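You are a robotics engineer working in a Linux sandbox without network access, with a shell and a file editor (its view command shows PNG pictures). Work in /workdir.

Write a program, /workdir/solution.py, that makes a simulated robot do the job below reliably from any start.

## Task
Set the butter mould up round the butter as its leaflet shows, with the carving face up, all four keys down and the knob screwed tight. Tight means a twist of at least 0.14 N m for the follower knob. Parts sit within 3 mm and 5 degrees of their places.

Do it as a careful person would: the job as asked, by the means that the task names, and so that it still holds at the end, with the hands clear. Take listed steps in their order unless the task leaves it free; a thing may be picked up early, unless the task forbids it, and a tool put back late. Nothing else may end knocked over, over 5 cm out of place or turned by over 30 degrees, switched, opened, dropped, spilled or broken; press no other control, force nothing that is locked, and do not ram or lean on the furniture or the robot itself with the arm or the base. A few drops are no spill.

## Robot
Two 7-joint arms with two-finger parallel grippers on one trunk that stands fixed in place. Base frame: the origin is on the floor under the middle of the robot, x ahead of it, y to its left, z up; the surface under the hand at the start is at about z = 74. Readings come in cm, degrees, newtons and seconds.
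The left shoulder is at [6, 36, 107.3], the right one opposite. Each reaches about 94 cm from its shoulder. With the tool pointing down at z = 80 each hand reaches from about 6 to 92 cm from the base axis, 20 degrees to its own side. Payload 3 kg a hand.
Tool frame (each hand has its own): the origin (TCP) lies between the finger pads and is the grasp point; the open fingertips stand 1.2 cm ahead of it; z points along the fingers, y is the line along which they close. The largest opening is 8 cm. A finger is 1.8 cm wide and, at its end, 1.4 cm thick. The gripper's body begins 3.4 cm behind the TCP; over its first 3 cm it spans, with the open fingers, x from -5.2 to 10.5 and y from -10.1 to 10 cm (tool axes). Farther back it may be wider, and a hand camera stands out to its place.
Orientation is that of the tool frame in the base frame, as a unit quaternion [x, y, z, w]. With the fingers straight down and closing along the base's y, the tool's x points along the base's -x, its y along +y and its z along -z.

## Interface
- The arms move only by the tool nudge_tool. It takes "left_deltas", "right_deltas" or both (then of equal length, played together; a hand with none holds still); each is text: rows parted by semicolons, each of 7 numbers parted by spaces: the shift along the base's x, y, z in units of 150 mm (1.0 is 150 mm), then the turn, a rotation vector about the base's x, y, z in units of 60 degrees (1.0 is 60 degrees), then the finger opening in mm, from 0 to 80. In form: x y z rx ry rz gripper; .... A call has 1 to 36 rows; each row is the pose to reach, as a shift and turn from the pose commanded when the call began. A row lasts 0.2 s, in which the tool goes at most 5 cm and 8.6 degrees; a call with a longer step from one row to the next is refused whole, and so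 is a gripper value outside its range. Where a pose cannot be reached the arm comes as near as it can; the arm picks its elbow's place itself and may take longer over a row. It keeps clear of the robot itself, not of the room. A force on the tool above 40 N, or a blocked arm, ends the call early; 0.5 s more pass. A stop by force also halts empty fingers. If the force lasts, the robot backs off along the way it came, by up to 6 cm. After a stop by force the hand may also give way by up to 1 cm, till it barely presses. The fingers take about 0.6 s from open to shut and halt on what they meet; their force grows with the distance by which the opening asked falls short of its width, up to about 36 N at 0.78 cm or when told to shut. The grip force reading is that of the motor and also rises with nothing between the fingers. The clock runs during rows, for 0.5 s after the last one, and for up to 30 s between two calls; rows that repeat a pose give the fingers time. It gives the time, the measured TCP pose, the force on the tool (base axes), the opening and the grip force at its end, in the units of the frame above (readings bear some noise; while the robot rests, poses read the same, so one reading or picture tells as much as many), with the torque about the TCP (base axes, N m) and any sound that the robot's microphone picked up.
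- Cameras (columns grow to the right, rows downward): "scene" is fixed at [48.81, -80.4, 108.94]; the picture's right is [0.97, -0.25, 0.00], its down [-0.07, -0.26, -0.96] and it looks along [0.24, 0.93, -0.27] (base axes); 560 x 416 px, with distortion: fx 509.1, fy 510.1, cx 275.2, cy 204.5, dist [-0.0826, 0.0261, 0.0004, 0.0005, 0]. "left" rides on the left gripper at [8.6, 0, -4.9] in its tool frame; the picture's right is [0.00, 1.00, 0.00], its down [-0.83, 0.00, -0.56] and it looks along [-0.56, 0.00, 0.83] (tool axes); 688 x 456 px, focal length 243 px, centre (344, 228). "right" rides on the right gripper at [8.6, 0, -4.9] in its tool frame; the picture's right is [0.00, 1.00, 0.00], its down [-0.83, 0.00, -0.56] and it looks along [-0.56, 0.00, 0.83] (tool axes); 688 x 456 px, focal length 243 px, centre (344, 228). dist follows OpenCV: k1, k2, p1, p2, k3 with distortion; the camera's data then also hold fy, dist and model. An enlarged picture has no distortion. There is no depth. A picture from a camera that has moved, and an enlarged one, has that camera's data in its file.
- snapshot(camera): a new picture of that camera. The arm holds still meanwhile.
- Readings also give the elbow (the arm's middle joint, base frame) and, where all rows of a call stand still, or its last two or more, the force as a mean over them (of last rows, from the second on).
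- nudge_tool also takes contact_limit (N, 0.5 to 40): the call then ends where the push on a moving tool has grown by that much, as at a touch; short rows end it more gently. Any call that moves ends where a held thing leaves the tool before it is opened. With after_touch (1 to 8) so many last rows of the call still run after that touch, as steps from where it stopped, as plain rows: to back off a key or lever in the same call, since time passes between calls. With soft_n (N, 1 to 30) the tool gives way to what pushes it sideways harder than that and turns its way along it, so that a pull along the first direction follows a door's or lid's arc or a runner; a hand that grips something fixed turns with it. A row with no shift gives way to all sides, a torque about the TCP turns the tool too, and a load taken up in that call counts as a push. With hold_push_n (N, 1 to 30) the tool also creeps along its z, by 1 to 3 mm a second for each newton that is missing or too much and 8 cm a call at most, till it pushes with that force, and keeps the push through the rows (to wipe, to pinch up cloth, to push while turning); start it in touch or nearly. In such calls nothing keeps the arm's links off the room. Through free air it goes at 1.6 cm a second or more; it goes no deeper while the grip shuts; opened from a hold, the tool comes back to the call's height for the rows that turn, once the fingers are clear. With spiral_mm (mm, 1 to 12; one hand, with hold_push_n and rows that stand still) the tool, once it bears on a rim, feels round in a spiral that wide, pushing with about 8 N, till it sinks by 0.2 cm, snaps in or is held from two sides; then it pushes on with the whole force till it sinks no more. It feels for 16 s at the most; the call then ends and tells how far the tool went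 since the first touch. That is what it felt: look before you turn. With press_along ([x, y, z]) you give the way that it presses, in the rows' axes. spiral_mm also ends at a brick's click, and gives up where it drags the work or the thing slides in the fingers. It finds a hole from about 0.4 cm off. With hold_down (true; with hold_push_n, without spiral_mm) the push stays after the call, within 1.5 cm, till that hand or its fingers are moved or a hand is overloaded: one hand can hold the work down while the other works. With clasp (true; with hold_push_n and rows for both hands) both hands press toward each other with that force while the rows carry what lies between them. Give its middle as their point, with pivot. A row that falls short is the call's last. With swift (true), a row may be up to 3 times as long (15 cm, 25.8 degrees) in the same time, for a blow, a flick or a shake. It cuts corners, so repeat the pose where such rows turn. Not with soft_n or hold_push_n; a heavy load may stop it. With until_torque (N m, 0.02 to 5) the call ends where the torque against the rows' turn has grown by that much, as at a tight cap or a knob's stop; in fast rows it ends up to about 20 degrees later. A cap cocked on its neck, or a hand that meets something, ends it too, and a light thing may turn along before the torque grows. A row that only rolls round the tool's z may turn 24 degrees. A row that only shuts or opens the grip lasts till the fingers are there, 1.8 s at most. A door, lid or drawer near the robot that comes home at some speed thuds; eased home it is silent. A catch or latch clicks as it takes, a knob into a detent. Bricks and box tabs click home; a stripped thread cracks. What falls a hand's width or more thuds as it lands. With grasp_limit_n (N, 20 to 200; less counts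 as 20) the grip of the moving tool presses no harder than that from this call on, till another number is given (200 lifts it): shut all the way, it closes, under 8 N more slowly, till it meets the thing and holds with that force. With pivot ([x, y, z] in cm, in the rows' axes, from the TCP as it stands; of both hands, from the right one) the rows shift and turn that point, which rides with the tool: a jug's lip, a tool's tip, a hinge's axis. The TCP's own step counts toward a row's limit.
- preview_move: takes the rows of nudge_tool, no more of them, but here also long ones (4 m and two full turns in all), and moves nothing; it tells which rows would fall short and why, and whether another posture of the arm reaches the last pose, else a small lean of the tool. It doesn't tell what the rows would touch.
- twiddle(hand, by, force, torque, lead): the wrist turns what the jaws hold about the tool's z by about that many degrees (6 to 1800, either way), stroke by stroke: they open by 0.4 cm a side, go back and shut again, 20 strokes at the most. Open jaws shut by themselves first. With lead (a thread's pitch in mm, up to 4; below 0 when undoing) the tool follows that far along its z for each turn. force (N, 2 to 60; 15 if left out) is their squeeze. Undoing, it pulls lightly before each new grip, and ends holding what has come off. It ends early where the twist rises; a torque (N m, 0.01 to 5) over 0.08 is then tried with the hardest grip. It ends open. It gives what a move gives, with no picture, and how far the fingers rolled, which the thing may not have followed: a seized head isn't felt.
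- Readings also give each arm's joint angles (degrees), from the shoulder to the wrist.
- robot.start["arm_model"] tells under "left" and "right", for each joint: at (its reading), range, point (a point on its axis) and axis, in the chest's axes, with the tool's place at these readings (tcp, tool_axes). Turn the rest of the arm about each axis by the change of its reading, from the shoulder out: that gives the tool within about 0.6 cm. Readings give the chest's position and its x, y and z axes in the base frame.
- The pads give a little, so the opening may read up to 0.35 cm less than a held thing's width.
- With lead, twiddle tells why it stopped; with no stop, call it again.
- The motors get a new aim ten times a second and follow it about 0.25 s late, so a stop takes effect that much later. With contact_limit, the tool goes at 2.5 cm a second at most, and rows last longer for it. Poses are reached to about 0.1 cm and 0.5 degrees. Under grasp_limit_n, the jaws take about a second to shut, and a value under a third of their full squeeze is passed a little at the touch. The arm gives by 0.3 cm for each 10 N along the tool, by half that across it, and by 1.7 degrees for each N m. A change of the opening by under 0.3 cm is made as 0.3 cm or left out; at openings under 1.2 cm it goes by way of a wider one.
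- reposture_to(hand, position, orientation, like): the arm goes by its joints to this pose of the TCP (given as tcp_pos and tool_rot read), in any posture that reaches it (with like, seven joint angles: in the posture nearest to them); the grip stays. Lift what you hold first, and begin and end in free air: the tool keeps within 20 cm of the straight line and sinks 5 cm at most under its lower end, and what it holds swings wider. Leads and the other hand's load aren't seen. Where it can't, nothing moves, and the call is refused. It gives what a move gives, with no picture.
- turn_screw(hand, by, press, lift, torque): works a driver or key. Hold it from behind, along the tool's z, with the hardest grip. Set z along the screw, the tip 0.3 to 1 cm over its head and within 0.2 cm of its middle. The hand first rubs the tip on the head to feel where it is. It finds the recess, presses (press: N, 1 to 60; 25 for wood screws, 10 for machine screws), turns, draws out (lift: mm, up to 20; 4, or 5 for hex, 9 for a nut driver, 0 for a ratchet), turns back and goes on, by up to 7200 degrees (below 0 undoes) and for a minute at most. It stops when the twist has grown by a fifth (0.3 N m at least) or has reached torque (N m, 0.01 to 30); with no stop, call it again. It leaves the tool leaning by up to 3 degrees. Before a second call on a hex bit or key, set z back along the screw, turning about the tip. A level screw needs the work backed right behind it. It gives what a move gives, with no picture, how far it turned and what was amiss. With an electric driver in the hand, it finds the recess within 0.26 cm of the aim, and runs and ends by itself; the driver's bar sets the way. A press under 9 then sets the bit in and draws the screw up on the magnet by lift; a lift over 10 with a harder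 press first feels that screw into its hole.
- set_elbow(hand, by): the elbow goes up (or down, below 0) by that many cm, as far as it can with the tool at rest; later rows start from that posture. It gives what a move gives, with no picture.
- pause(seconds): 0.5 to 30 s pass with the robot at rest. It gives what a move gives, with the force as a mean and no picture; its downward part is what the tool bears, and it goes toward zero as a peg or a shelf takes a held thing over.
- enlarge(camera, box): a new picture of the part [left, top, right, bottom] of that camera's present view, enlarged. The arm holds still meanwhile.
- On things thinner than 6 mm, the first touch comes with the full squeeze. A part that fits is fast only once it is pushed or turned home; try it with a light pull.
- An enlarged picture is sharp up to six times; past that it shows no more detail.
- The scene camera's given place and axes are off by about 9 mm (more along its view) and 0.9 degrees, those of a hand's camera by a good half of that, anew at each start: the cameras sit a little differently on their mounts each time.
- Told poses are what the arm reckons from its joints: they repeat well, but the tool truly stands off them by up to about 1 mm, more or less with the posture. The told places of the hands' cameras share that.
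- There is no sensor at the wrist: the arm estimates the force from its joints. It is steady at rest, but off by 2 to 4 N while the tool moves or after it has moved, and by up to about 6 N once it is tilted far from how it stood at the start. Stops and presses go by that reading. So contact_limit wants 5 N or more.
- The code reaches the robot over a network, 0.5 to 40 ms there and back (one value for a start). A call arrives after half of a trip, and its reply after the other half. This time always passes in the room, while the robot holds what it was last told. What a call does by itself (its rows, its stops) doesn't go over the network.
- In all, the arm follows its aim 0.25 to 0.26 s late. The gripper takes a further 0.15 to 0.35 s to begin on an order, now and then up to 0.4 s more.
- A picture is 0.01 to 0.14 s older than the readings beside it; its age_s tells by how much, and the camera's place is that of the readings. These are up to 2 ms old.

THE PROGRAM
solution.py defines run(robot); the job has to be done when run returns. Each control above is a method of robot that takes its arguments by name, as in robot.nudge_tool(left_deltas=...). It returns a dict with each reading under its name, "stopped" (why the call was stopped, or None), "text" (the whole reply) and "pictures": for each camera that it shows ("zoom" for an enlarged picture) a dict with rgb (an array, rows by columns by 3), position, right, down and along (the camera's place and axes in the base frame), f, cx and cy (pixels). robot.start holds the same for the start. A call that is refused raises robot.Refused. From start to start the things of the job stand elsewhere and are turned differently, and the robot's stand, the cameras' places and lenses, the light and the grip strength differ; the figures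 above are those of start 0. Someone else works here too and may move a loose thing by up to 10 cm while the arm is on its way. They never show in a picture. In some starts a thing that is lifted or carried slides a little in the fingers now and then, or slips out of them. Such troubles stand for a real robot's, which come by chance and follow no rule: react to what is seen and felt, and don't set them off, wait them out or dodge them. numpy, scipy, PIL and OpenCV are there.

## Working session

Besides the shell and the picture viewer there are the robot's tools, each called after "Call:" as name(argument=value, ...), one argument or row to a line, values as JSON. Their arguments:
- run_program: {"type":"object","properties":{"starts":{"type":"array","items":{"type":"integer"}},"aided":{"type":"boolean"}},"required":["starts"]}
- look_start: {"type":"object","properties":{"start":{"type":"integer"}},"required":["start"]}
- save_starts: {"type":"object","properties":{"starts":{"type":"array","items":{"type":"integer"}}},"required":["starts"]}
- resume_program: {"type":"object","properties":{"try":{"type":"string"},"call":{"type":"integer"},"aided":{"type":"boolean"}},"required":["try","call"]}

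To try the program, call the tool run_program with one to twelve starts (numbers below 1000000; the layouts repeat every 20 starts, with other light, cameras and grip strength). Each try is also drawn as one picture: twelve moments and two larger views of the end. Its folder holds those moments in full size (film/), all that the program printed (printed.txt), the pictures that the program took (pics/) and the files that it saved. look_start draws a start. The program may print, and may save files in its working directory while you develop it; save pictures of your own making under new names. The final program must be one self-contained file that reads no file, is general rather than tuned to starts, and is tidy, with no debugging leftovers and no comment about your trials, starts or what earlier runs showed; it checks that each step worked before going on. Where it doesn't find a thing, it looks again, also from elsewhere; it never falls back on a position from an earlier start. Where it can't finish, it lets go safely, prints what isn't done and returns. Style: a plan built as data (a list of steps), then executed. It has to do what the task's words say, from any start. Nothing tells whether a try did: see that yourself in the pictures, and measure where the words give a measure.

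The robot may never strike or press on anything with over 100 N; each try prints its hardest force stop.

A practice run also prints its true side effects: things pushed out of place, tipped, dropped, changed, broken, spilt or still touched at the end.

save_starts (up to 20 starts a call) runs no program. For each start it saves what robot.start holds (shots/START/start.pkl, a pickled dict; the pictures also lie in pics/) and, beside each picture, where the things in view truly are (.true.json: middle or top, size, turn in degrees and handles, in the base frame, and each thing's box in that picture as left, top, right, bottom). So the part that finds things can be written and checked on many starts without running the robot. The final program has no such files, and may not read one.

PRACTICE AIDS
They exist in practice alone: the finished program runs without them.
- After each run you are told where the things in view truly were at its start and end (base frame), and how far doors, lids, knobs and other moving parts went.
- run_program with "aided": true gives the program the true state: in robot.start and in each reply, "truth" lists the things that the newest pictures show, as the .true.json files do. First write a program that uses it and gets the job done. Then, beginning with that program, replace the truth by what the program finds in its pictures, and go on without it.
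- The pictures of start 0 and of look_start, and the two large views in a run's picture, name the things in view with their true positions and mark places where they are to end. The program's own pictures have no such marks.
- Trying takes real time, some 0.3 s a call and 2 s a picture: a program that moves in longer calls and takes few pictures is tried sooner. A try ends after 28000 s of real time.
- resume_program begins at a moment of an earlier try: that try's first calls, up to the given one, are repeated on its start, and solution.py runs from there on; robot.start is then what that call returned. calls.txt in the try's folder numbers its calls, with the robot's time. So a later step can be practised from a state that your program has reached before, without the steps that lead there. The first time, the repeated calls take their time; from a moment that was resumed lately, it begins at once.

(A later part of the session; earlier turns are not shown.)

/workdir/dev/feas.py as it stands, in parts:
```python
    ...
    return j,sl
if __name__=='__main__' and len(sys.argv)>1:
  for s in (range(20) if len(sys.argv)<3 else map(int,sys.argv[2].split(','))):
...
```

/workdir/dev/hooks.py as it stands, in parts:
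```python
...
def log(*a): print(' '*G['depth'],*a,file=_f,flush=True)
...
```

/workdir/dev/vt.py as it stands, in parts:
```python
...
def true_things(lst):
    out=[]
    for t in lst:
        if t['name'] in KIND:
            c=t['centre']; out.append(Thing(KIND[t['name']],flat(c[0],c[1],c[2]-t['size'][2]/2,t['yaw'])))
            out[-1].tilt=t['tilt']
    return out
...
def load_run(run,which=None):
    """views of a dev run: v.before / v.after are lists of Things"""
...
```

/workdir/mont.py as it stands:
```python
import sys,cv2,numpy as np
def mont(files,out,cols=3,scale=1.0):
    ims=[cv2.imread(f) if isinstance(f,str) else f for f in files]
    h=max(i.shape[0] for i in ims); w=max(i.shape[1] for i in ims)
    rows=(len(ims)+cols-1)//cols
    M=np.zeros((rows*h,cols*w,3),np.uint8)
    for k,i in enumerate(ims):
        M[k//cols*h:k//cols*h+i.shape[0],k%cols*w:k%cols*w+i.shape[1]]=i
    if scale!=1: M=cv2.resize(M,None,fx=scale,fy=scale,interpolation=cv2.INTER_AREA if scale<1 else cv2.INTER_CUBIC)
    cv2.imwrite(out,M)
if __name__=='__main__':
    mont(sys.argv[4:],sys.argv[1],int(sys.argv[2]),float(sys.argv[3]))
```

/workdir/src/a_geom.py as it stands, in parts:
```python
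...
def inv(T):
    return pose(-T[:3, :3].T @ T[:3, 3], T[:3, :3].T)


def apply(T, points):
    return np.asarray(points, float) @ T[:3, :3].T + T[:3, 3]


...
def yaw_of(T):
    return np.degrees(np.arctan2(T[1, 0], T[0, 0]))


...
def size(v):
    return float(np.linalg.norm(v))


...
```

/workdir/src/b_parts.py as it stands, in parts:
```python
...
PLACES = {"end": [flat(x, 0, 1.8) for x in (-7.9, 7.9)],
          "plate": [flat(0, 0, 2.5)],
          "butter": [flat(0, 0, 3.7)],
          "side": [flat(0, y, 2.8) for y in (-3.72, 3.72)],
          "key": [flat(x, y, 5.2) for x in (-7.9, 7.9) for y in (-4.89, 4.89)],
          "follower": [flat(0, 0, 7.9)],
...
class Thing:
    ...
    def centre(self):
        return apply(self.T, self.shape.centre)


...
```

```bash
cd /workdir && cat src/c_vision.py; cat dev/lg.sh dev/sum.sh dev/mk.sh dev/resume.py dev/show.py dev/ed.py
```

```text
# ---------------------------------------------------------------- seeing

COARSE, FINE = (0.8, 0.5, 0.25, 0.1, 0.05), (0.3, 0.15, 0.08, 0.05)
GAMMA = 2.2


class Mount:
    """How a hand's camera truly sits, as a correction to its told pose (in the camera's axes)."""

    def __init__(self):
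        self.error, self.known = np.zeros(6), False


class View:
    """One picture of a hand's camera; the blockers are the robot's own parts that may be in it."""

    def __init__(self, picture, mount, blockers):
        axes = Rotation.from_matrix(np.array([picture[k] for k in ("right", "down", "along")]).T).as_matrix()
        self.told = pose(picture["position"], axes)
        self.f, self.middle = picture["f"], np.array([picture["cx"], picture["cy"]]) - 0.5
        self.rgb = np.asarray(picture["rgb"])[..., :3]
        self.smooth = cv2.GaussianBlur(self.rgb.astype(np.float32), (0, 0), 0.8)
        self.mount, self.blockers = mount, blockers
        self.error = np.zeros(6)

    @property
    def T(self):
        return self.told @ moved(np.eye(4), self.mount.error + self.error)

    @property
    def eye(self):
        return self.T[:3, 3]

    def project(self, points):
        q = apply(inv(self.T), points)
        return q[..., :2] / np.maximum(q[..., 2:], 0.1) * self.f + self.middle

    def shows(self, points, others=(), margin=4):
        """Which points are in the picture and behind neither the fingers nor the other things."""
        pixels = self.project(points)
        seen = np.all((pixels > margin) & (pixels < np.array(self.rgb.shape[1::-1]) - 1 - margin), axis=1)
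        for blockers, grown in ((bodies(others), 0.0), (self.blockers, 0.15)):
            for shape, T in blockers:
                seen[seen] = ~shape.hides(apply(inv(T), self.eye), apply(inv(T), points[seen]), grown)
        return seen

    def edge_points(self, thing, others=()):
        index = thing.shape.outline(apply(inv(thing.T), self.eye))
        return index[self.shows(apply(thing.T, thing.shape.points[index]), [t for t in others if t is not thing])]

    def across(self, points, tangents):
        """Pixels of edge points, and the unit normals of their edges in the picture."""
        pixels = self.project(points)
        along = unit(self.project(points + 0.01 * tangents) - pixels)
        return pixels, along[..., ::-1] * [-1, 1]

    def edge_strength(self, pixels, normals, reach):
        """Offsets along the normals, how much of an edge lies at each (0 to 1), and how steeply the light changes there."""
        offsets = np.arange(-reach - 1, reach + 1.01, 0.5)
        line = pixels[:, None] + offsets[:, None] * normals[:, None]
        colours = 0
        for aside in (-2.0, 0.0, 2.0):
            at = (line + aside * (normals[:, ::-1] * [1, -1])[:, None]).astype(np.float32)
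            colours = colours + cv2.remap(self.smooth, at[..., 0], at[..., 1], cv2.INTER_LINEAR,
                                          borderMode=cv2.BORDER_REPLICATE) / 3
        level = cv2.blur(colours, (13, 1))[:, 1:-1] + 12
        strength = np.linalg.norm(contrast((colours[:, 2:] - colours[:, :-2]) / level), axis=-1)
        return offsets[1:-1], strength, strength * level.mean(-1) * (colours[:, 1:-1].mean(-1) + 1) ** (GAMMA - 1)


def contrast(change):
    """Relative changes of red, green and blue as one of brightness and two of hue, which count more."""
    return change @ np.array([[0.4, 2.0, 0.0], [0.4, -2.0, -1.0], [0.2, 0.0, 1.0]], np.float32)


def match_edges(view, thing, index, tolerance):
    """For each edge point the likeliest edge of the picture: its pixel, normal and weight."""
    points = apply(thing.T, thing.shape.points[index])
    pixels, normals = view.across(points, thing.shape.tangents[index] @ thing.T[:3, :3].T)
    scale = view.f / np.linalg.norm(points - view.eye, axis=1)
    sigma = np.maximum(tolerance * scale, 1.2)
    offsets, strength, steepness = view.edge_strength(pixels, normals, min(40, np.ceil(2.5 * sigma.max())))
    before, here, after = strength[:, :-2], strength[:, 1:-1], strength[:, 2:]
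    merit = (here >= before) * (here > after) * here ** 2 / (here ** 2 + 0.05 ** 2) * here ** 0.25
    merit = merit * np.exp(-0.5 * (offsets[1:-1] / sigma[:, None]) ** 2)
    k = (np.arange(len(index)), merit.argmax(1))
    a, b, c = [np.log(steepness[k[0], k[1] + i] + 1e-9) for i in range(3)]
    offset = offsets[1:-1][k[1]] + np.clip(0.25 * (a - c) / np.minimum(a - 2 * b + c, -1e-9), -1, 1)
    weight = here[k] ** 2 / (here[k] ** 2 + 0.04 ** 2) * (merit[k] > 0.01)
    return pixels + offset[:, None] * normals, normals, weight * thing.shape.weights[index], sigma


class Prior:
    """What is known of a thing's pose before a fit: its spread along and about the given axes."""

    def __init__(self, T, shift, turn, axes=np.eye(3)):
        self.T = T
        frame = np.kron(np.eye(2), axes)
        self.information = frame @ np.diag(np.r_[np.broadcast_to(shift, 3), np.broadcast_to(turn, 3)] ** -2.0) @ frame.T


def on_table(thing, spread, slack=1.0):
    """The prior of a thing that lies flat on the table; the slack allows for a camera that is not calibrated."""
    return Prior(flat(*thing.p[:2], TABLE, yaw_of(thing.T)), (spread, spread, 0.08 * slack), (0.15 * slack, 0.15 * slack, 8 * spread))


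def seated(thing):
    """The prior of a part that stands in its seat, with a little play."""
    return Prior(thing.T, (0.1, 0.1, 0.003), (0.03, 0.03, 0.5))


def fit(views, priors, others=(), tolerances=FINE, calibrate=False):
    """Moves the things (the keys of priors, with their riders) until their edges lie on those of the pictures.

    With several views each may shift by the arm's error; with calibrate the cameras' mounts are fitted too.
    Returns for each thing and rider how many of its visible edge points were found, and their number.
    """
    carriers = {t: carrier for carrier in priors for t in [carrier] + carrier.riders}
    scene = list(carriers) + [t for t in others if t not in carriers]
    spreads = {v: np.repeat([0.04, 0.06], 3) for v in views if len(views) > 1}
    spreads.update({v.mount: np.repeat([0.5, 0.6], 3) for v in views if calibrate})
    slot = {x: slice(6 * i, 6 * i + 6) for i, x in enumerate(list(priors) + list(spreads))}
    for stage, tolerance in enumerate(tolerances):
        if stage % 2 == 0:
            visible = {(v, t): v.edge_points(t, scene) for v in views for t in carriers}
        for _ in range(2):
            matches = [(v, t, i) + match_edges(v, t, i, tolerance) for (v, t), i in visible.items() if len(i)]
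            for _ in range(3):
                support = fit_step(matches, carriers, priors, spreads, slot)
    return support


def fit_step(matches, carriers, priors, spreads, slot):
    H, g = np.zeros((6 * len(slot),) * 2), np.zeros(6 * len(slot))
    support = {t: np.zeros(2) for t in carriers}
    for view, thing, index, pixels, normals, weight, sigma in matches:
        T = view.T
        points = apply(thing.T, thing.shape.points[index])
        q = apply(inv(T), points)
        miss = np.sum((pixels - view.project(points)) * normals, 1)
        pull = np.c_[normals, -np.sum(normals * q[:, :2], 1) / q[:, 2]] * view.f / q[:, 2:]
        push = pull @ T[:3, :3].T
        J = np.zeros((len(index), len(g)))
        J[:, slot[carriers[thing]]] = np.c_[push, np.radians(np.cross(points - carriers[thing].p, push))]
        for x in (view, view.mount):
            if x in slot:
                J[:, slot[x]] = -np.c_[pull, np.radians(np.cross(q, pull))]
        w = weight / (1 + (miss / (0.6 * sigma)) ** 2) ** 2 / np.maximum(sigma, 1.5) ** 2
        H += J.T @ (J * w[:, None])
        g += J.T @ (w * miss)
        support[thing] += np.sum(weight * (np.abs(miss) < 0.9 * sigma)), thing.shape.weights[index].sum()
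    for thing, prior in priors.items():
        H[slot[thing], slot[thing]] += prior.information
        g[slot[thing]] += prior.information @ step_between(thing.T, prior.T)
    for x, spread in spreads.items():
        H[slot[x], slot[x]] += np.diag(spread ** -2.0)
        g[slot[x]] -= x.error / spread ** 2
    step = np.linalg.solve(H, g)
    for thing in priors:
        thing.move_to(moved(thing.T, step[slot[thing]]))
    for x in spreads:
        x.error = x.error + step[slot[x]]
    return support


def share_found(*supports):
    """The share of the visible edges that were found; too few of them count against it.

    Of several things the worst are left out, up to a third of the edges, since they may be off their places.
    """
    supports = np.array(sorted(supports, key=lambda support: support[0] / max(support[1], 1e-6)))
    hits, count = supports[np.cumsum(supports[:, 1]) >= supports[:, 1].sum() / 3].sum(0)
    return hits / max(count, 20.0)


def hue_of(rgb, name):
    r, g, b = np.moveaxis(np.log(rgb + 4), -1, 0)
    return {"red": r - g - 0.6 * (g - b), "yellow": g - b - 1.6 * np.maximum(r - g, 0), "dark": -g,
            "blue": np.clip(b - r, -0.3, 0.2), "white": np.minimum(r, b)}[name]


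def onto_level(points, eye, z):
    """Where the rays from the eye through the points meet the level z."""
    return eye + (points - eye) * ((z - eye[2]) / np.minimum(points[..., 2:] - eye[2], -0.1))


def patch_probes(kind, T, eye):
    """Points that the eye sees within the thing's coloured patch, and points just around it."""
    patch = apply(T, KINDS[kind].patch)
    ring = onto_level(patch, eye, patch[:, 2].mean())
    ring = ring[ConvexHull(ring[:, :2], qhull_options="QJ").vertices]
    ring = np.vstack([ring, ring[:1]])
    run = np.r_[0, np.cumsum(np.linalg.norm(np.diff(ring, axis=0), axis=1))]
    ring = np.array([np.interp(np.linspace(0, run[-1], 16, endpoint=False), run, c) for c in ring.T]).T
    outward = unit(np.cross(np.roll(ring, -1, 0) - np.roll(ring, 1, 0), Z))
    return ring + (ring.mean(0) - ring) * np.tile([0.3, 0.6], 8)[:, None], ring + 0.8 * outward


def hue_merit(view, thing):
    """From -1 to 1: how well the thing's hue stands out from what lies around it; None where too little of it shows."""
    kind, levels = KINDS[thing.kind], []
    for points in patch_probes(thing.kind, thing.T, view.eye):
        u, v = view.project(points[view.shows(points)]).round().astype(int).T
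        if len(u) < 4:
            return None
        levels.append(hue_of(view.smooth[v, u], kind.hue).mean())
    return float(np.clip((levels[0] - levels[1]) / kind.contrast, -1, 1))


class Overhead:
    """A view redrawn as a map of a part of the table, in which a shape can be slid about."""

    CELL, STRIDE, MARGIN, DIRECTIONS = 0.2, 0.4, 16.0, 12

    def __init__(self, view, middle, reach, known):
        self.view, self.eye, self.middle = view, view.eye, np.r_[middle[:2], TABLE]
        self.shifts = [np.arange(-r, r + 0.01, self.STRIDE) for r in reach]
        self.half = np.add(reach, self.MARGIN)
        xs, ys = [np.arange(-half, half, self.CELL) for half in self.half]
        grid = self.middle + xs[:, None, None] * X + ys[None, :, None] * Y
        pixels = view.project(grid).astype(np.float32)
        detail = max(0.8, 0.4 * self.CELL * view.f / size(self.middle - self.eye))
        picture = cv2.GaussianBlur(view.rgb.astype(np.float32), (0, 0), detail)
        self.rgb = cv2.remap(picture, pixels[..., 0], pixels[..., 1], cv2.INTER_LINEAR, borderMode=cv2.BORDER_REPLICATE)
        coarse = grid[::3, ::3]
        seen = view.shows(coarse.reshape(-1, 3)).reshape(coarse.shape[:2])
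        self.seen = seen.repeat(3, 0).repeat(3, 1)[:len(xs), :len(ys)]
        level = cv2.blur(self.rgb, (5, 5)) + 12
        dx, dy = [contrast(np.gradient(self.rgb, axis=k) / level) for k in (0, 1)]
        angles = np.arange(self.DIRECTIONS) * np.pi / self.DIRECTIONS
        change = np.array([np.linalg.norm(dx * float(np.cos(a)) + dy * float(np.sin(a)), axis=-1) for a in angles])
        change = np.maximum(change - 1.5 * np.roll(change, self.DIRECTIONS // 2, 0), 0)
        edges = np.array([cv2.blur(cv2.dilate(c / (c + 0.05), np.ones((3, 3))), (3, 3)) for c in change])
        self.edges = np.where(self.seen & ~self.explained(known), edges, 0.2).astype(np.float32)

    def cells(self, points, k, shifts):
        """The map's rows (k = 0) or columns in which the points show, for each of their shifts along that axis."""
        scale = (TABLE - self.eye[2]) / np.minimum(points[:, 2:] - self.eye[2], -0.1)
        at = self.eye[k] + (points[:, k:k + 1] + shifts - self.eye[k]) * scale - self.middle[k] + self.half[k]
        return np.clip(at / self.CELL + 0.5, 0, self.seen.shape[k] - 1).astype(int)

    def directions(self, points, tangents):
        along = onto_level(points + 0.01 * tangents, self.eye, 0) - onto_level(points, self.eye, 0)
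        return np.round(np.arctan2(along[:, 0], -along[:, 1]) * self.DIRECTIONS / np.pi).astype(int) % self.DIRECTIONS

    def explained(self, known):
        """For each direction, the cells that hold an edge of a known thing."""
        taken = np.zeros((self.DIRECTIONS,) + self.seen.shape, bool)
        for thing in known:
            index = self.view.edge_points(thing, known)
            points = apply(thing.T, thing.shape.points[index])
            direction = self.directions(points, thing.shape.tangents[index] @ thing.T[:3, :3].T)
            taken[direction, self.cells(points, 0, 0)[:, 0], self.cells(points, 1, 0)[:, 0]] = True
        return maximum_filter(taken, (3, 5, 5), mode=("wrap", "nearest", "nearest"))

    def gather(self, maps, which, points):
        """The mean of the maps at the points, for every shift of the points."""
        rows, columns = [self.cells(points, k, self.shifts[k]) for k in (0, 1)]
        return sum(maps[w][a][:, b] for w, a, b in zip(which, rows, columns)) / len(points)

    def candidates(self, model):
        """Yields a score and a pose for the best places of a thing like the model, lying on the table."""
        name, kind = model.kind, KINDS[model.kind]
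        shape, rests = kind.shape, kind.rests
        if model.riders:
            shape, rests = model.shape_with_riders(), [(rot(Z, yaw_of(model.T) - 45), 90)]
        hue = hue_of(self.rgb, kind.hue)
        hue = np.where(self.seen, hue, np.median(hue))[None]
        for rest, headings in rests:
            poses, best, which = [], -np.inf, 0
            for yaw in np.arange(0, headings, np.clip(45 / shape.radius, 3, 15)):
                R = rot(Z, yaw) @ rest
                T = resting(shape, R, self.middle)
                index = shape.outline(apply(inv(T), self.eye))
                share = np.cumsum(shape.weights[index] * np.where(apply(T, shape.points[index])[:, 2] < TABLE + 10, 1, 0.01))
                index = index[np.searchsorted(share, np.linspace(0, share[-1], 70, endpoint=False))]
                points = apply(T, shape.points[index])
                inside, around = [self.gather(hue, [0] * 16, p) for p in patch_probes(name, T, self.eye)]
                score = self.gather(self.edges, self.directions(points, shape.tangents[index] @ R.T), points)
                score += 0.25 * np.clip((inside - around) / kind.contrast, -1, 1)
                best, which = np.maximum(score, best), np.where(score > best, len(poses), which)
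                poses.append(T)
            for i, j in np.argwhere(best == maximum_filter(best, 5)):
                yield best[i, j], shifted(poses[which[i, j]], (self.shifts[0][i], self.shifts[1][j], 0))


def raised_onto(thing, eye, others):
    """The pose of a thing on the table, moved toward the eye until it lies on whatever stands there."""
    shifts = np.arange(10, -0.1, -0.2)[:, None] * (eye - thing.centre) / (eye[2] - thing.centre[2])
    feet = np.r_[thing.centre[:2], TABLE - 0.01] + shifts
    inside = np.any([feet[:, 2] < TABLE] + [t.shape.distance(apply(inv(t.T), feet)) < 0 for t in others], axis=0)
    return shifted(thing.T, shifts[inside.argmax()])


def settle(views, thing, others):
    """Fits a roughly placed thing; returns how sure it is that it lies there (about 0 to 1)."""
    slack = 1.0 if views[0].mount.known else 8.0
    prior = on_table(thing, 1.5, slack) if thing.kind in FITTINGS else Prior(thing.T, (1.5, 1.5, 0.8), (8, 8, 15))
    share = share_found(*fit(views, {thing: prior}, others, COARSE).values())
    merits = [merit for merit in (hue_merit(v, thing) for v in views) if merit is not None]
    hue = 1.0 if thing.riders else np.mean(merits or 0.0) if np.isfinite(KINDS[thing.kind].contrast) else 0.7
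    inner = apply(thing.T, thing.shape.inner)
    clash = np.any([inner[:, 2] < TABLE] + [t.shape.distance(apply(inv(t.T), inner)) < 0 for t in others if t is not thing], axis=0)
    return 0.75 * share + 0.25 * hue - 0.5 * max(0.0, clash.mean() - 0.3)


def refine(views, thing, others):
    """Like settle, but where the fit stays poor it begins again from a little aside."""
    start, results = thing.T, []
    toward_eye = unit(views[0].eye - thing.centre)
    for aside in [0 * X] + [s * 0.8 * d for d in (X, Y, toward_eye, 2 * toward_eye) for s in (-1, 1)]:
        thing.move_to(shifted(start, aside))
        results.append((settle(views, thing, others), thing.T))
        if results[-1][0] > 0.82:
            break
    sureness, T = max(results, key=lambda result: result[0])
    thing.move_to(T)
    return sureness


def search(view, model, middle, reach, others, tries=8):
    """The likeliest things like the model within reach (along x and y) of the middle, each with how sure it is."""
    found = Overhead(view, middle, reach, others).candidates(model)
    results, twins = [], [t for t in others if t.kind == model.kind]
    for _, T in sorted(found, key=lambda candidate: -candidate[0])[:tries // 2 if model.riders else tries]:
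        thing = model.copy_at(T)
        if model.kind not in FITTINGS:
            thing.T = raised_onto(thing, view.eye, others)
        sureness = settle([view], thing, others)
        if all(size(thing.centre - t.centre) > 1 for t in twins):
            results.append((sureness, thing))
    return sorted(results, key=lambda result: -result[0])
#!/bin/bash
# usage: lg.sh RUN 'from pattern' [maxlines]
f=$(ls -d /workdir/runs/$1*/log.txt|head -1)
awk -v p="$2" 'index($0,p){s=1} s' $f | grep -v '^  File\|^    [a-z_]*[=(.: ].*[)a-z]$\|^ *[~^]*$' | sed -E 's/ +/ /g; s/\[ /[/g; s/ \]/]/g; s/0\.( |\])/0\1/g; s/([ \[-])0\./\1./g' | cut -c1-${W:-200} | head -${3:-70}
#!/bin/bash
# usage: sum.sh RUNPREFIX : short summary of each run
for d in /workdir/runs/$1*/; do echo "== $(basename $d) $(tail -1 $d/log.txt) | $(grep -m1 'grip .* 0.00 gap' $d/log.txt | sed 's/.*N/N/') | $(grep grip_gently $d/log.txt | sed 's/ *grip_gently [a-z]*//' | tr '\n' ';')"; cut -c1-${W:-130} $d/printed.txt | head -${2:-8}; done
#!/bin/bash
# usage: dev/mk.sh 'a-d' extra.py...   builds solution.py
cd /workdir; r=$1; shift
cat src/[$r]_*.py "$@" > solution.py
python3 -m py_compile solution.py && wc -l solution.py
# usage: resume.py RUN VIEW  -> v/res.py (append after hooks): state after that view
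exec(open('/workdir/dev/vt.py').read())
import base64,re
run,n=sys.argv[1],int(sys.argv[2]); vs=load_run(run); start=int(re.search(r'start(\d+)',glob.glob('/workdir/runs/%s*'%run)[0]).group(1))
mounts={v.log['hand']:v.mount.error for k,v in sorted(vs.items()) if k<=n}
st=Fake(start%20).start
d=dict(things=vs[n].log['after'],mounts=mounts,start={k:st[k] for k in('arm_model','chest position','chest axes')},pics={h:{k:(v if k!='rgb' else None) for k,v in st['pictures'][h].items()} for h in('left','right')})
open('/workdir/v/res.py','w').write('''
import base64
_S=pickle.loads(base64.b64decode(%r))
def survey(self):
    self.things=[Thing(k,T) for k,T in _S['things']]
    for h in self.hands: h.mount.error=_S['mounts'][h.name]; h.mount.known=True
    for k,Ps in PLACES.items():
        for i,P in enumerate(Ps):
            for t in self.all(k):
                if size(t.p-(self.sole.T@P)[:3,3])<0.6: self.fitted[k,i]=t; self.sole.riders.append(t); PLAN.remove(('fit_part',k,i))
    r=self.all('rack')[0]
    r.riders=[t for k,Ps in RACK_SLOTS.items() for P in Ps for t in self.all(k) if size(t.p-(r.T@P)[:3,3])<0.6]
Job.survey=survey
_run2=run
def run(robot):
    robot.start.update(_S['start']); robot.start['pictures']={h:dict(p,rgb=np.zeros((456,688,3))) for h,p in _S['pics'].items()}
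    _run2(robot)
'''%base64.b64encode(pickle.dumps(d)))
# usage: show.py RUN n[b|r][:x0,y0,x1,y1] ...  -> v/show.png  (b: before, r: raw)
exec(open('/workdir/dev/vt.py').read())
import re
specs=[re.match(r'(\d+)([br]?)(?::(.*))?',a).groups() for a in sys.argv[2:]]
vs=load_run(sys.argv[1],[int(s[0]) for s in specs]); ims=[]
for n,m,box_ in specs:
    v=vs[int(n)]; th=[] if m=='r' else v.before if m=='b' else v.after
    sc=1
    if box_: b=[int(x) for x in box_.split(',')]; sc=min(688/(b[2]-b[0]),456/(b[3]-b[1]))
    im=draw(v,th,sc)
    if box_: im=im[int(b[1]*sc):int(b[3]*sc),int(b[0]*sc):int(b[2]*sc)]
    c=np.zeros((456,688,3),np.uint8); im=im[:456,:688]; c[:im.shape[0],:im.shape[1]]=im
    cv2.putText(c,n+m,(5,20),0,0.7,(0,255,255),2); ims.append(c)
while len(ims)%2 and len(ims)>1: ims.append(0*ims[0])
cv2.imwrite('/workdir/v/show.png',np.vstack([np.hstack(ims[i:i+2]) for i in range(0,len(ims),2)]))
def sub(path,old,new):
    path=__import__('glob').glob('/workdir/src/%s_*.py'%path)[0] if len(path)==1 else path
    s=open(path).read(); assert s.count(old)==1,(path,old,s.count(old)); open(path,'w').write(s.replace(old,new))
def between(path,a,b,new):
    path=__import__('glob').glob('/workdir/src/%s_*.py'%path)[0] if len(path)==1 else path
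    s=open(path).read(); assert s.count(a)==1,(path,a,s.count(a)); i=s.index(a); j=s.index(b,i+1) if b else len(s); open(path,'w').write(s[:i]+new+s[j:])
```

```bash
cd /workdir && W=230 dev/lg.sh 044_start74 'fit_part side 0' 60
```

```text
 > fit_part side 0 call 128 t 251.4
 choose_pick side@[83.44 30.26 78.03]/-89/t0 [left,G(p[0 0 5.55] z[0 0 -1.] y[0 1. 0] w1.4 r0 o4.0)] J[69.08 .02 57.88 -85.02] 
 confirm v43 True side@[83.42 30.25 77.96]/-89/t0 step[-.02 -.01 -.08 -.02 -.04 -.01] rac 54/57 sid 86/92 sid 124/147 key 53/62 key 49/60 key 49/61 key 49/61 true[-.12 .05 .04] 
 confirm v44 True side@[83.4 30.27 78.]/-89/t0 step[-.02 .03 .05 .02 -.02 -.04] rac 37/39 sid 70/87 sid 67/81 key 53/62 key 54/62 key 54/62 true[-.1 .03 -0] 
 grip left .00 gap 1.39 N 41.1 
 measure_hold v45 tcp[.15 -0 5.64] lean[.01 -0 -1.] sid 67/77 true[-.1 -.17 .07] 
 measure_hold v46 tcp[.2 0 5.58] lean[0 -0 -1.] sid 63/77 true[-.1 -.18 .01] 
 confirm v46 True sole@[65.15 .71 75.39]/92/t0 step[.08 -.02 -.02 -0 .02 -.22] sol 58/66 end 158/182 end 157/212 pla 51/56 but 69/72 true[-.15 -.01 .01] 
 measure off[0 -4.65 8. -.09 .31 -.05] F[.1 -2. -.2] ae[-.07 -.07 -.09] 
 measure_hold v47 tcp[.2 0 5.6] lean[0 -0 -1.] sid 64/75 true[-.07 -.1 .07] 
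 confirm v47 True sole@[65.14 .71 75.36]/92/t0 step[-.02 0 -.03 -.03 .06 -.02] sol 30/36 end 88/105 end 101/125 pla 47/53 but 59/65 true[-.14 -.01 .04] 
 measure off[.04 -4.92 1.07 .02 -.1 .03] F[-.5 -1.5 -.9] ae[.11 .04 .05] 
 measure_hold v48 tcp[.33 -0 5.63] lean[.01 -0 -1.] sid 70/78 true[-.12 -.22 .01] 
 confirm v48 True sole@[65.16 .7 75.41]/92/t0 step[.02 -.02 .05 -.02 -.08 -.01] sol 21/31 end 83/110 end 106/126 pla 42/52 but 56/59 true[-.16 0 -.01] 
 measure off[.12 -4.15 -.03 .12 -.34 .06] F[1.2 -1.1 -1.7] ae[-.03 -.06 -.02] 
 measure_hold v49 tcp[.39 .01 5.56] lean[-0 -0 -1.] sid 61/73 true[-.12 -.29 .05] 
 confirm v49 True sole@[65.14 .75 75.39]/92/t0 step[-.02 .06 -.02 .11 -0 -.07] sol 62/78 end 26/79 end 46/105 pla 27/41 but 44/49 true[-.14 -.05 .01] 
 measure off[-.03 -2.08 .15 -.03 .76 .03] F[-1.5 -.6 -2.2] ae[.01 .02 -.01] 
 grip left 2.40 gap 2.37 N .0 
 grip left .00 gap 1.34 N 40.6 
 measure_hold v50 tcp[-.17 .01 6.84] lean[-0 0 -1.] sid 65/70 true[-.12 -.15 -.07] 
 confirm v50 True sole@[65.17 .58 75.42]/92/t0 step[.03 -.18 .03 -.05 -.09 .21] sol 67/87 end 42/79 end 64/98 pla 31/43 but 43/51 true[-.17 .12 -.02] 
 measure off[-.03 -2.05 .04 -.02 1. -.2] F[1.6 -2.3 .8] ae[-0 .06 .06] 
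 measure_hold v51 tcp[-.2 .01 6.93] lean[-.01 0 -1.] sid 62/65 true[-.11 -.15 -0] 
 confirm v51 True sole@[65.17 .4 75.43]/92/t0 step[-0 -.18 .01 .04 .04 -.16] sol 55/78 end 37/89 end 64/140 but 41/45 true[-.17 .3 -.03] 
 measure off[.08 .06 -.03 .03 .41 .01] F[1. -.5 -.6] ae[.03 -.04 -.02] 
 grip left 2.30 gap 2.35 N .1 
 confirm v52 True sole@[65.17 .36 75.42]/92/t0 step[.01 -.04 -0 -.03 .01 -.05] sol 76/119 end 85/123 end 91/161 pla 48/50 but 53/69 true[-.17 .34 -.02] 
 misfit [v52] .13 [-.04 -.03 -.12 -.26 -.1 -.11] sid 82/85 true[-.14 .01 .09] 
 > fit_part side 1 call 157 t 295.2
 choose_pick side@[88.9 30.34 78.02]/-89/t0 [left,G(p[0 0 5.55] z[0 0 -1.] y[0 1. 0] w1.4 r-12 o4.349999999999994)] J[70.57 1.3 48.63 -84.47] 
 confirm v53 True side@[88.94 30.31 77.98]/-89/t0 step[.04 -.02 -.02 .07 .06 -.01] rac 65/69 sid 107/147 key 57/62 key 55/61 key 55/62 key 54/60 true[-.14 -.01 .02] 
 confirm v54 True side@[88.9 30.33 78.01]/-89/t0 step[-.04 .03 .04 -.01 .06 -.03] rac 19/21 sid 98/138 key 57/63 key 56/62 key 55/62 key 56/62 true[-.1 -.03 -.01] 
 grip left .00 gap 1.39 N 41.0 
 measure_hold v55 tcp[-.02 -0 5.57] lean[0 0 -1.] sid 86/142 true[-.08 .06 .07] 
 measure_hold v56 tcp[.01 0 5.56] lean[-0 -0 -1.] sid 70/85 true[-.12 .09 .05] 
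 confirm v56 True sole@[65.18 .32 75.44]/92/t0 step[.01 -.04 .01 -.04 .09 .05] sol 22/36 end 69/100 end 84/144 pla 44/56 but 44/71 sid 80/117 true[-.18 .38 -.04] 
 measure off[-0 4.73 8.02 -.14 .13 -.19] F[-.5 -1.4 -.6] ae[.09 -.05 .04] 
 measure_hold v57 tcp[.02 0 5.56] lean[-0 -0 -1.] sid 65/82 true[-.14 .13 .07] 
 confirm v57 True sole@[65.16 .38 75.42]/92/t0 step[-.02 .05 -.01 -.01 -.03 -.03] sol 18/33 end 28/53 end 61/123 pla 41/53 but 44/61 sid 45/59 true[-.16 .32 -.02] 
 measure off[-.09 4.8 1.01 -.11 .24 -.2] F[.4 -.7 -.8] ae[-.03 -.02 -.01] 
 measure_hold v58 tcp[.01 0 5.58] lean[-0 -0 -1.] sid 68/80 true[-.09 .08 .04] 
 confirm v58 True sole@[65.15 .43 75.41]/92/t0 step[-.01 .06 -.02 .05 -.03 .07] sol 43/55 end 20/48 end 60/109 pla 38/48 but 43/54 sid 37/57 true[-.15 .27 -.01] 
 measure off[.02 4.22 .07 -.27 -.24 .26] F[1.1 .2 -1.3] ae[-.07 .04 -.01] 
 measure_hold v59 tcp[.01 0 5.57] lean[-0 -0 -1.] sid 67/84 true[-.07 .14 .07] 
 confirm v59 True sole@[65.17 .38 75.45]/92/t0 step[.02 -.05 .05 .05 .12 -.23] sol 36/54 end 16/31 end 37/89 pla 21/38 but 29/45 sid 39/59 true[-.17 .32 -.05] 
 measure off[-.01 2.1 .08 .3 .03 .01] F[-.6 -.3 -1.6] ae[.02 -.04 .05] 
 grip left 2.40 gap 2.37 N .1 
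 grip left .00 gap 1.34 N 41.0 
 measure_hold v60 tcp[.06 .01 6.86] lean[-0 0 -1.] sid 61/69 true[-.08 .02 .02] 
 confirm v60 True sole@[65.15 .39 75.43]/92/t0 step[-.02 0 -.03 -.07 -.12 .25] sol 34/57 end 23/42 end 65/107 pla 34/45 but 44/51 sid 49/71 true[-.15 .31 -.03] 
 measure off[.02 2.08 -.04 .59 .08 -.26] F[.6 -1. 2.] ae[.03 -.03 .01] 
 measure_hold v61 tcp[.04 .01 6.89] lean[-.01 0 -1.] sid 66/70 true[-.15 .07 .05] 
 confirm v61 True sole@[65.16 .4 75.45]/92/t0 step[.01 .01 .02 .05 .02 -.13] sol 31/47 end 20/43 end 69/121 but 9/26 sid 51/69 true[-.16 .3 -.05] 
 measure off[-.05 -.01 .01 .16 .36 -.1] F[-.1 -.7 -.5] ae[-.06 .03 -.03] 
 grip left 2.30 gap 2.35 N .1 
 confirm v62 True sole@[65.21 .4 75.4]/92/t0 step[.05 0 -.04 0 -.03 .03] sol 66/87 end 60/92 end 94/138 but 26/42 sid 94/108 true[-.21 .3 -0] 
 misfit [v62] .18 [-.01 -.02 -.18 -.37 .04 -.1] sid 87/92 true[-.18 .04 .19] 
 > fit_part key 0 call 185 t 336.1
 choose_pick key@[72.01 20.63 77.2]/-89/t0 [left,G(p[0 0 5.4] z[0 0 -1.] y[1. 0 0] w2.2 r0 o4.800000000000001)] J[59.35 .05 40.33 -166.18] 
```

```bash
cd /workdir && cat dev/vt.py | head -70; cat > /tmp/tr.py <<'E'
exec(open('/workdir/dev/vt.py').read())
vs=load_run(sys.argv[1],[int(a) for a in sys.argv[3:]])
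for n in map(int,sys.argv[3:]):
    t=vs[n].log['truth']
    print(n,'; '.join('%s %s %s'%(x['name'].split()[-1][:4],np.round(x['centre'],2),x.get('turn',x.get('turn_deg',''))) for x in t if any(k in x['name'] for k in sys.argv[2].split(','))))
E
export OMP_NUM_THREADS=1 OPENBLAS_NUM_THREADS=1; python3 /tmp/tr.py 044_start74 'sole,end' 48 49 50 51 52 62 | cut -c1-250
```

```text
import sys,pickle,time,glob
sys.path.insert(0,'/workdir')
for f in sorted(glob.glob('/workdir/src/[a-g]_*.py')): exec(compile(open(f).read(),f,'exec'))
from mont import mont
np.set_printoptions(precision=3,suppress=True,linewidth=170)
KIND={'mould sole':'sole','mould end':'end','mould side':'side','mould key':'key','carved print plate':'plate','butter block':'butter','mould follower':'follower','follower knob':'knob','mould rack':'rack','mould parts board':'board','mould leaflet':'leaflet'}
TR=pickle.load(open('/workdir/truths.pkl','rb'))
def true_things(lst):
    out=[]
    for t in lst:
        if t['name'] in KIND:
            c=t['centre']; out.append(Thing(KIND[t['name']],flat(c[0],c[1],c[2]-t['size'][2]/2,t['yaw'])))
            out[-1].tilt=t['tilt']
    return out
def draw(v,things,scale=1,others=(),gain=1.0):
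    im=cv2.resize(np.clip(255*(v.rgb[...,::-1]/255.)**(1/gain),0,255).astype(np.uint8),None,fx=scale,fy=scale,interpolation=cv2.INTER_CUBIC)
    for t in things:
        i=v.edge_points(t,list(things)+list(others))
        for p in v.project(apply(t.T,t.shape.points[i])):
            q=(p+0.5)*scale-0.5
            cv2.circle(im,(int(q[0]*16),int(q[1]*16)),14,(0,255,0),-1,cv2.LINE_AA,4)
    return im
def load_views(path,mounts):
    out=[]
    for l in pickle.load(open(path,'rb')):
        h=l['cam']
        if h=='scene': continue
        v=View(l['pic'],mounts[h],fingers(pose(*l['poses'][h]),l['gaps'][h])); v.tag=l['tag']; v.hand=h; v.log=l; out.append(v)
    return out

def start_views(s):
    d=pickle.load(open(f'/workdir/shots/{s}/start.pkl','rb'))
    return [View(d['pictures'][h],Mount(),fingers(pose(d[h+'_tcp_pos'],Rotation.from_quat(d[h+'_tool_rot']).as_matrix()),8)) for h in('left','right')]

def load_log(path,mounts=None):
    mounts=mounts or {'left':Mount(),'right':Mount()}
    out=[]
    for l in pickle.load(open(path,'rb')):
        T=l['told']; pic=dict(right=T[:3,0],down=T[:3,1],along=T[:3,2],position=T[:3,3],f=l['f'],cx=l['middle'][0]+0.5,cy=l['middle'][1]+0.5,rgb=l['rgb'])
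        v=View(pic,mounts[l['hand']],fingers(l['tool'],l['gap'])+gripper(l['otool'],l['ogap'])); v.tag=l['tag']; v.hand=l['hand']; v.log=l; out.append(v)
    return out

def load_run(run,which=None):
    """views of a dev run: v.before / v.after are lists of Things"""
    path=glob.glob('/workdir/runs/%s*/log.pkl'%run)[0]; out={}
    with open(path,'rb') as f:
        while True:
            try: l=pickle.load(f)
            except EOFError: break
            if which is not None and l['tag'] not in which: continue
            T=l['told']; m=Mount(); m.error=l['mount']; m.known=bool(np.any(m.error))
            pic=dict(right=T[:3,0],down=T[:3,1],along=T[:3,2],position=T[:3,3],f=l['f'],cx=l['middle'][0]+0.5,cy=l['middle'][1]+0.5,rgb=cv2.imdecode(l['rgb'],1))
            v=View(pic,m,fingers(l['tool'],l['gap'])+gripper(l['otool'],l['ogap'])); v.log=l; v.n=l['tag']
            v.before=[Thing(k,T) for k,T in l['before']]; v.after=[Thing(k,T) for k,T in l['after']]; out[l['tag']]=v
    return out

class Fake:
    def __init__(s,n=0): s.start=pickle.load(open(f'/workdir/shots/{n}/start.pkl','rb'))
def job_from(things,n=0):
    j=Job(Fake(n)); j.things=things; return j
48 sole [65.   0.7 75.4] ; end [64.7  8.6 79.5] ; end [65.4 -7.2 79.5] 
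49 sole [65.   0.7 75.4] ; end [64.7  8.5 79.5] ; end [65.3 -7.3 79.6] 
50 sole [65.   0.7 75.4] ; end [64.7  8.5 79.5] ; end [65.3 -7.3 79.5] 
51 sole [65.   0.7 75.4] ; end [64.7  8.4 79.5] ; end [65.3 -7.4 79.5] 
52 sole [65.   0.7 75.4] ; end [64.7  8.4 79.5] ; end [65.3 -7.4 79.5] 
62 sole [65.   0.7 75.4] ; end [64.7  8.4 79.5] ; end [65.3 -7.3 79.5] 
```

```bash
cd /workdir && ls runs/044_start62* | head -20; ls runs/044_start62*/film | head -30; python3 - <<'E'
exec(open('/workdir/dev/vt.py').read())
vs=load_run('044_start62')
n=max(vs); print(n)
for x in vs[n].log['truth']: print({k:v for k,v in x.items() if k not in('box',)})
E
```

```text
calls.txt
film
film.png
log.pkl
log.txt
pics
printed.txt
solution.py
00_0s.png
01_40s.png
02_90s.png
03_120s.png
04_151s.png
05_193s.png
06_264s.png
07_329s.png
08_411s.png
09_509s.png
10_630s.png
11_819s.png
116
{'name': 'mould sole', 'centre': [64.0, -0.4, 75.4], 'size': [24.0, 18.4, 2.8], 'yaw': -101.0, 'tilt': 0, 'foot_top_z': [74.0, 76.8]}
{'name': 'mould end', 'centre': [65.5, 7.3, 79.5], 'size': [1.8, 13.2, 7.4], 'yaw': 79.0, 'tilt': 0, 'foot_top_z': [75.8, 83.2]}
{'name': 'mould side', 'centre': [67.8, -1.1, 80.0], 'size': [21.6, 1.4, 6.4], 'yaw': -101.0, 'tilt': 0, 'foot_top_z': [76.8, 83.2]}
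{'name': 'mould end', 'centre': [62.5, -8.2, 79.5], 'size': [1.8, 13.2, 7.4], 'yaw': 79.0, 'tilt': 0, 'foot_top_z': [75.8, 83.2]}
{'name': 'mould side', 'centre': [60.2, 0.3, 80.0], 'size': [21.6, 1.4, 6.4], 'yaw': -101.0, 'tilt': 0, 'foot_top_z': [76.8, 83.2]}
{'name': 'mould key', 'centre': [60.6, 8.2, 82.0], 'size': [2.2, 0.8, 5.6], 'yaw': 79.0, 'tilt': 0, 'foot_top_z': [79.2, 84.8]}
{'name': 'mould key', 'centre': [70.3, 6.4, 82.0], 'size': [2.2, 0.8, 5.6], 'yaw': -101.0, 'tilt': 0, 'foot_top_z': [79.2, 84.8]}
{'name': 'mould key', 'centre': [57.7, -7.3, 82.0], 'size': [2.2, 0.8, 5.6], 'yaw': 79.0, 'tilt': 0, 'foot_top_z': [79.2, 84.8]}
{'name': 'mould key', 'centre': [67.4, -9.1, 82.0], 'size': [2.2, 0.8, 5.6], 'yaw': -101.0, 'tilt': 0, 'foot_top_z': [79.2, 84.8]}
{'name': 'carved print plate', 'centre': [64.0, -0.5, 77.1], 'size': [13.8, 5.8, 1.2], 'yaw': -100.0, 'tilt': 0, 'foot_top_z': [76.5, 77.7]}
{'name': 'butter block', 'centre': [64.0, -0.4, 79.8], 'size': [13.0, 5.4, 4.2], 'yaw': 80.0, 'tilt': 0, 'foot_top_z': [77.7, 81.9]}
{'name': 'mould follower', 'centre': [64.0, -0.5, 83.5], 'size': [13.7, 5.8, 3.3], 'yaw': -99.0, 'tilt': 0, 'foot_top_z': [81.9, 85.2]}
{'name': 'follower knob', 'centre': [64.0, -0.5, 86.7], 'size': [3.6, 3.6, 4.4], 'yaw': 148.0, 'tilt': 0, 'foot_top_z': [84.5, 88.9]}
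{'name': 'mould parts board', 'centre': [71.4, -27.5, 74.6], 'size': [18.0, 29.0, 1.3], 'yaw': -89.0, 'tilt': 0, 'foot_top_z': [74.0, 75.3]}
{'name': 'striped shirt', 'centre': [72.1, 54.6, 77.0], 'corners': [[82.6, 61.7, 74.2], [67.3, 63.9, 74.1], [64.5, 44.8, 75.8], [74.3, 45.7, 81.4]], 'top_z': 84.0, 'own_corners': [[73.3, 51.4, 74.9], [74.0, 54.0, 74.1], [80.8, 60.4, 74.1], [62.2, 51.9, 74.2]], 'lies_open': 0.21, 'neck': [70.5, 59.0, 74.2]}
{'name': 'mould leaflet', 'centre': [101.5, -6.1, 87.3], 'size': [42.0, 19.3, 26.5], 'yaw': -90.0, 'tilt': 0, 'foot_top_z': [74.0, 100.5]}
```

```bash
cd /workdir && cat > dev/final.py <<'E'
# usage: final.py RUNPREFIX : true offsets (mm) of the parts from their places, from the last truth of aided runs
exec(open('/workdir/dev/vt.py').read())
import os
def offsets(truth):
    th=true_things(truth); s=[t for t in th if t.kind=='sole'][0]; ends=[t for t in th if t.kind=='end']
    out=[]
    for k,Ps in PLACES.items():
        for P in Ps:
            c=[(apply(inv(s.T),t.p)-P[:3,3],t) for t in th if t.kind==k]
            if c:
                d,t=min(c,key=lambda q:size(q[0])); a=(yaw_of(t.T)-yaw_of(s.T)+90)%180-90
                out.append('%s(%s)%s%s'%(k[:3],','.join('%.0f'%(10*x+0.001) for x in d).replace('-0','0'),'' if k=='knob' or abs(a)<1.5 else 'y%.0f'%a,'t%d'%t.tilt if t.tilt else '') if size(d)<1.5 else k[:3]+'-')
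    return ' '.join(out)
if __name__=='__main__':
  for d in sorted(glob.glob('/workdir/runs/%s*'%sys.argv[1])):
    last={}
    with open(d+'/log.pkl','rb') as f:
        while True:
            try: l=pickle.load(f)
            except Exception: break
            if l['truth'] and any(x['name']=='mould sole' for x in l['truth']): last=l['truth']
    print(os.path.basename(d),offsets(last) if last else '')
E
export OMP_NUM_THREADS=1 OPENBLAS_NUM_THREADS=1; python3 dev/final.py 044; python3 dev/final.py 043;python3 dev/final.py 042 
```

```text
044_start62 end(1,0,0) end(0,0,0) pla(1,0,0) but(0,0,0) sid(0,-1,0) sid(0,1,0) key(1,-1,0) key(0,0,0) key(1,0,0) key(0,1,0) fol(1,0,0)y2 kno(1,0,0)
044_start69 end(0,0,0) end(0,-1,0) pla(1,0,0) but(0,-2,0) sid(1,-1,0) sid(1,1,0) key(0,0,0) key(1,1,0) key(1,-2,0) key(0,-1,0) fol(1,0,0) kno(1,0,0)
044_start72 end(0,0,0) end(1,0,0) pla(1,1,0) but(1,0,0) sid(0,0,0) sid(0,1,0) key- key- key- key- fol- kno-
044_start74 end(2,0,0)t3 end(1,0,0)t3 pla(0,0,0) but(0,0,0) sid(3,0,0) sid(2,0,0) key- key- key- key- fol- kno-Traceback (most recent call last):
  File "/workdir/dev/final.py", line 17, in <module>
    with open(d+'/log.pkl','rb') as f:
         ~~~~^^^^^^^^^^^^^^^^^^^
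FileNotFoundError: [Errno 2] No such file or directory: '/workdir/runs/043_start41/log.pkl'
Traceback (most recent call last):
  File "/workdir/dev/final.py", line 17, in <module>
    with open(d+'/log.pkl','rb') as f:
         ~~~~^^^^^^^^^^^^^^^^^^^
FileNotFoundError: [Errno 2] No such file or directory: '/workdir/runs/042_start41/log.pkl'
```

```bash
cd /workdir && W=250 dev/lg.sh 044_start74 'fit_part key 0' 16; echo; W=230 dev/lg.sh 044_start72 'fit_part side 1' 14
```

```text
 > fit_part key 0 call 185 t 336.1
 choose_pick key@[72.01 20.63 77.2]/-89/t0 [left,G(p[0 0 5.4] z[0 0 -1.] y[1. 0 0] w2.2 r0 o4.800000000000001)] J[59.35 .05 40.33 -166.18] 
 confirm v63 False key@[72.01 20.63 77.2]/-89/t0 step[.23 -.08 -.01 -.01 .04 .17] rac 19/40 key 5/58 key 6/58 key 4/58 key 7/58 true[1.19 -.03 0] 
 > relocate key@[72.01 20.63 77.2]/-89/t0 call 187 t 340.4
 > relocate rack@[76.9 30.19 74.9]/-89/t0 call 187 t 340.4
 confirm v67 True key@[73.33 20.55 77.19]/-89/t0 step[.29 -.03 .06 -.01 .03 .02] rac 21/22 key 43/58 key 28/58 key 45/60 key 35/60 true[-.13 .05 .01] 
 choose_pick key@[73.33 20.55 77.19]/-89/t0 [left,G(p[0 0 5.4] z[0 0 -1.] y[1. 0 0] w2.2 r0 o4.800000000000001)] J[60.65 .05 42.14 -166.25] 
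 confirm v68 False key@[73.33 20.55 77.19]/-89/t0 step[.03 .01 .03 -.01 .02 0] rac 18/39 key 39/58 key 23/58 key 29/58 key 17/58 true[-.13 .05 .01] 
 > relocate key@[73.33 20.55 77.19]/-89/t0 call 198 t 369.6
 > relocate rack@[78.18 30.12 74.88]/-89/t0 call 198 t 369.6
 confirm v72 True key@[73.37 20.57 77.19]/-89/t0 step[.3 -0 .04 .01 .03 -.04] rac 21/22 key 39/58 key 29/58 key 47/60 key 34/60 true[-.17 .03 .01] 
 choose_pick key@[73.37 20.57 77.19]/-89/t0 [left,G(p[0 0 5.4] z[0 0 -1.] y[1. 0 0] w2.2 r0 o4.800000000000001)] J[60.69 .02 42.19 -166.29] 
 confirm v73 False key@[73.37 20.57 77.19]/-89/t0 step[-.04 .01 -0 .01 .01 .07] rac 18/40 key 41/58 key 22/58 key 24/58 key 17/58 true[-.17 .03 .01] 
 > relocate key@[73.37 20.57 77.19]/-89/t0 call 209 t 397.7
 > relocate rack@[78.23 30.14 74.89]/-89/t0 call 209 t 397.7
 confirm v77 True key@[73.34 20.58 77.18]/-89/t0 step[.27 .02 .03 0 .03 -.04] rac 21/22 key 42/58 key 28/58 key 45/60 key 35/60 true[-.14 .02 .02] 

 > fit_part side 1 call 159 t 300.1
 choose_pick side@[88.48 29.14 77.99]/-85/t0 [left,G(p[0 0 5.55] z[.17 0 -.98] y[0 1. 0] w1.4 r-8 o4.249999999999995)] J[71.08 10.68 54.13 -86.67] 
 confirm v55 True side@[88.47 28.99 78.03]/-85/t0 step[-.01 -.2 .04 .04 .02 .2] rac 64/68 sid 101/130 key 58/63 key 59/62 key 53/62 key 56/62 true[.03 .21 -.03] 
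 confirm v56 True side@[88.45 29.19 78.]/-85/t0 step[-.03 .23 -.01 -.05 .07 -.15] rac 24/25 sid 94/128 key 48/52 key 58/62 key 56/64 key 59/63 true[.05 .01 -0] 
 grip left .00 gap 1.38 N 35.7 
 measure_hold v57 tcp[-0 .06 5.54] lean[.18 .11 -.98] sid 73/80 true[.36 .12 .02] 
 measure_hold v58 tcp[.02 .07 5.51] lean[.17 .11 -.98] sid 65/78 true[-.03 .36 -.03] 
 confirm v58 True sole@[64. .18 75.46]/8/t0 step[-.01 -0 .14 .03 -.08 -.04] sol 26/36 end 116/133 end 133/153 pla 50/54 but 66/70 sid 66/71 true[0 .02 -.06] 
 measure off[.03 4.81 7.98 .01 -.24 .07] F[0 .6 .3] ae[.01 .01 .09] 
 measure_hold v59 tcp[.02 .06 5.52] lean[.17 .11 -.98] sid 68/78 true[-.09 .38 -.01] 
 confirm v59 True sole@[63.98 .19 75.42]/8/t0 step[-.02 .01 -.05 .05 .05 -.06] sol 21/31 end 75/77 end 49/56 pla 23/26 but 51/55 sid 42/45 true[.02 .01 -.02] 
 measure off[-.02 4.8 .99 -.04 -.25 .15] F[.9 .4 -.4] ae[-.05 -.01 -.04] 
 measure_hold v60 tcp[.04 .06 5.52] lean[.17 .11 -.98] sid 68/78 true[-.03 .36 0] 
 confirm v60 True sole@[63.96 .2 75.43]/8/t0 step[-.02 .01 .02 -.05 -.01 -.02] sol 19/28 end 71/75 end 42/46 pla 21/25 but 45/50 sid 16/18 true[.04 0 -.03] 
```

```bash
cd /workdir && export OMP_NUM_THREADS=1 OPENBLAS_NUM_THREADS=1; python3 dev/show.py 044_start74 67 68 68r 54; python3 /tmp/tr.py 044_start74 'rack,key' 54 55 67 | cut -c1-250; python3 - <<'E'
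exec(open('/workdir/dev/vt.py').read())
vs=load_run('044_start74',[54,67,68])
for n in (54,67,68): print(n,[(x['name'][6:9],x['yaw'],x['tilt']) for x in vs[n].log['truth'] if 'key' in x['name'] or 'rack' in x['name']], [(t.kind,t.centre.round(2).tolist()) for t in vs[n].after if t.kind in('key','rack')])
E
```

```text
54 key [76.9 26.7 77.2] ; key [76.9 20.7 77.2] ; key [71.9 26.6 77.2] ; key [71.9 20.6 77.2] ; rack [76.8 30.2 74.9] 
55 key [78.1 26.7 77.2] ; key [78.2 20.7 77.2] ; key [73.1 26.6 77.2] ; key [73.2 20.6 77.2] ; rack [77.8 30.2 74.9] 
67 key [78.1 26.7 77.2] ; key [78.2 20.7 77.2] ; key [73.1 26.6 77.2] ; key [73.2 20.6 77.2] ; rack [77.8 30.2 74.9] 
54 [('key', -89.0, 0), ('key', -89.0, 0), ('key', -89.0, 0), ('key', -89.0, 0), ('rac', -89.0, 0)] [('rack', [76.9, 30.19, 74.9]), ('key', [72.01, 20.63, 77.2]), ('key', [71.94, 26.63, 77.2]), ('key', [77.01, 20.69, 77.2]), ('key', [76.94, 26.69, 77.2])]
67 [('key', -89.0, 8), ('key', -89.0, 7), ('key', -89.0, 8), ('key', -89.0, 8), ('rac', -89.0, 0)] [('rack', [78.18, 30.12, 74.88]), ('key', [73.33, 20.55, 77.19]), ('key', [73.24, 26.55, 77.19]), ('key', [78.33, 20.62, 77.19]), ('key', [78.24, 26.62, 77.18])]
68 [('key', -89.0, 8), ('key', -89.0, 7), ('key', -89.0, 8), ('key', -89.0, 8), ('rac', -89.0, 0)] [('rack', [78.18, 30.12, 74.88]), ('key', [73.33, 20.55, 77.19]), ('key', [73.24, 26.55, 77.19]), ('key', [78.33, 20.62, 77.19]), ('key', [78.24, 26.62, 77.18])]
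```

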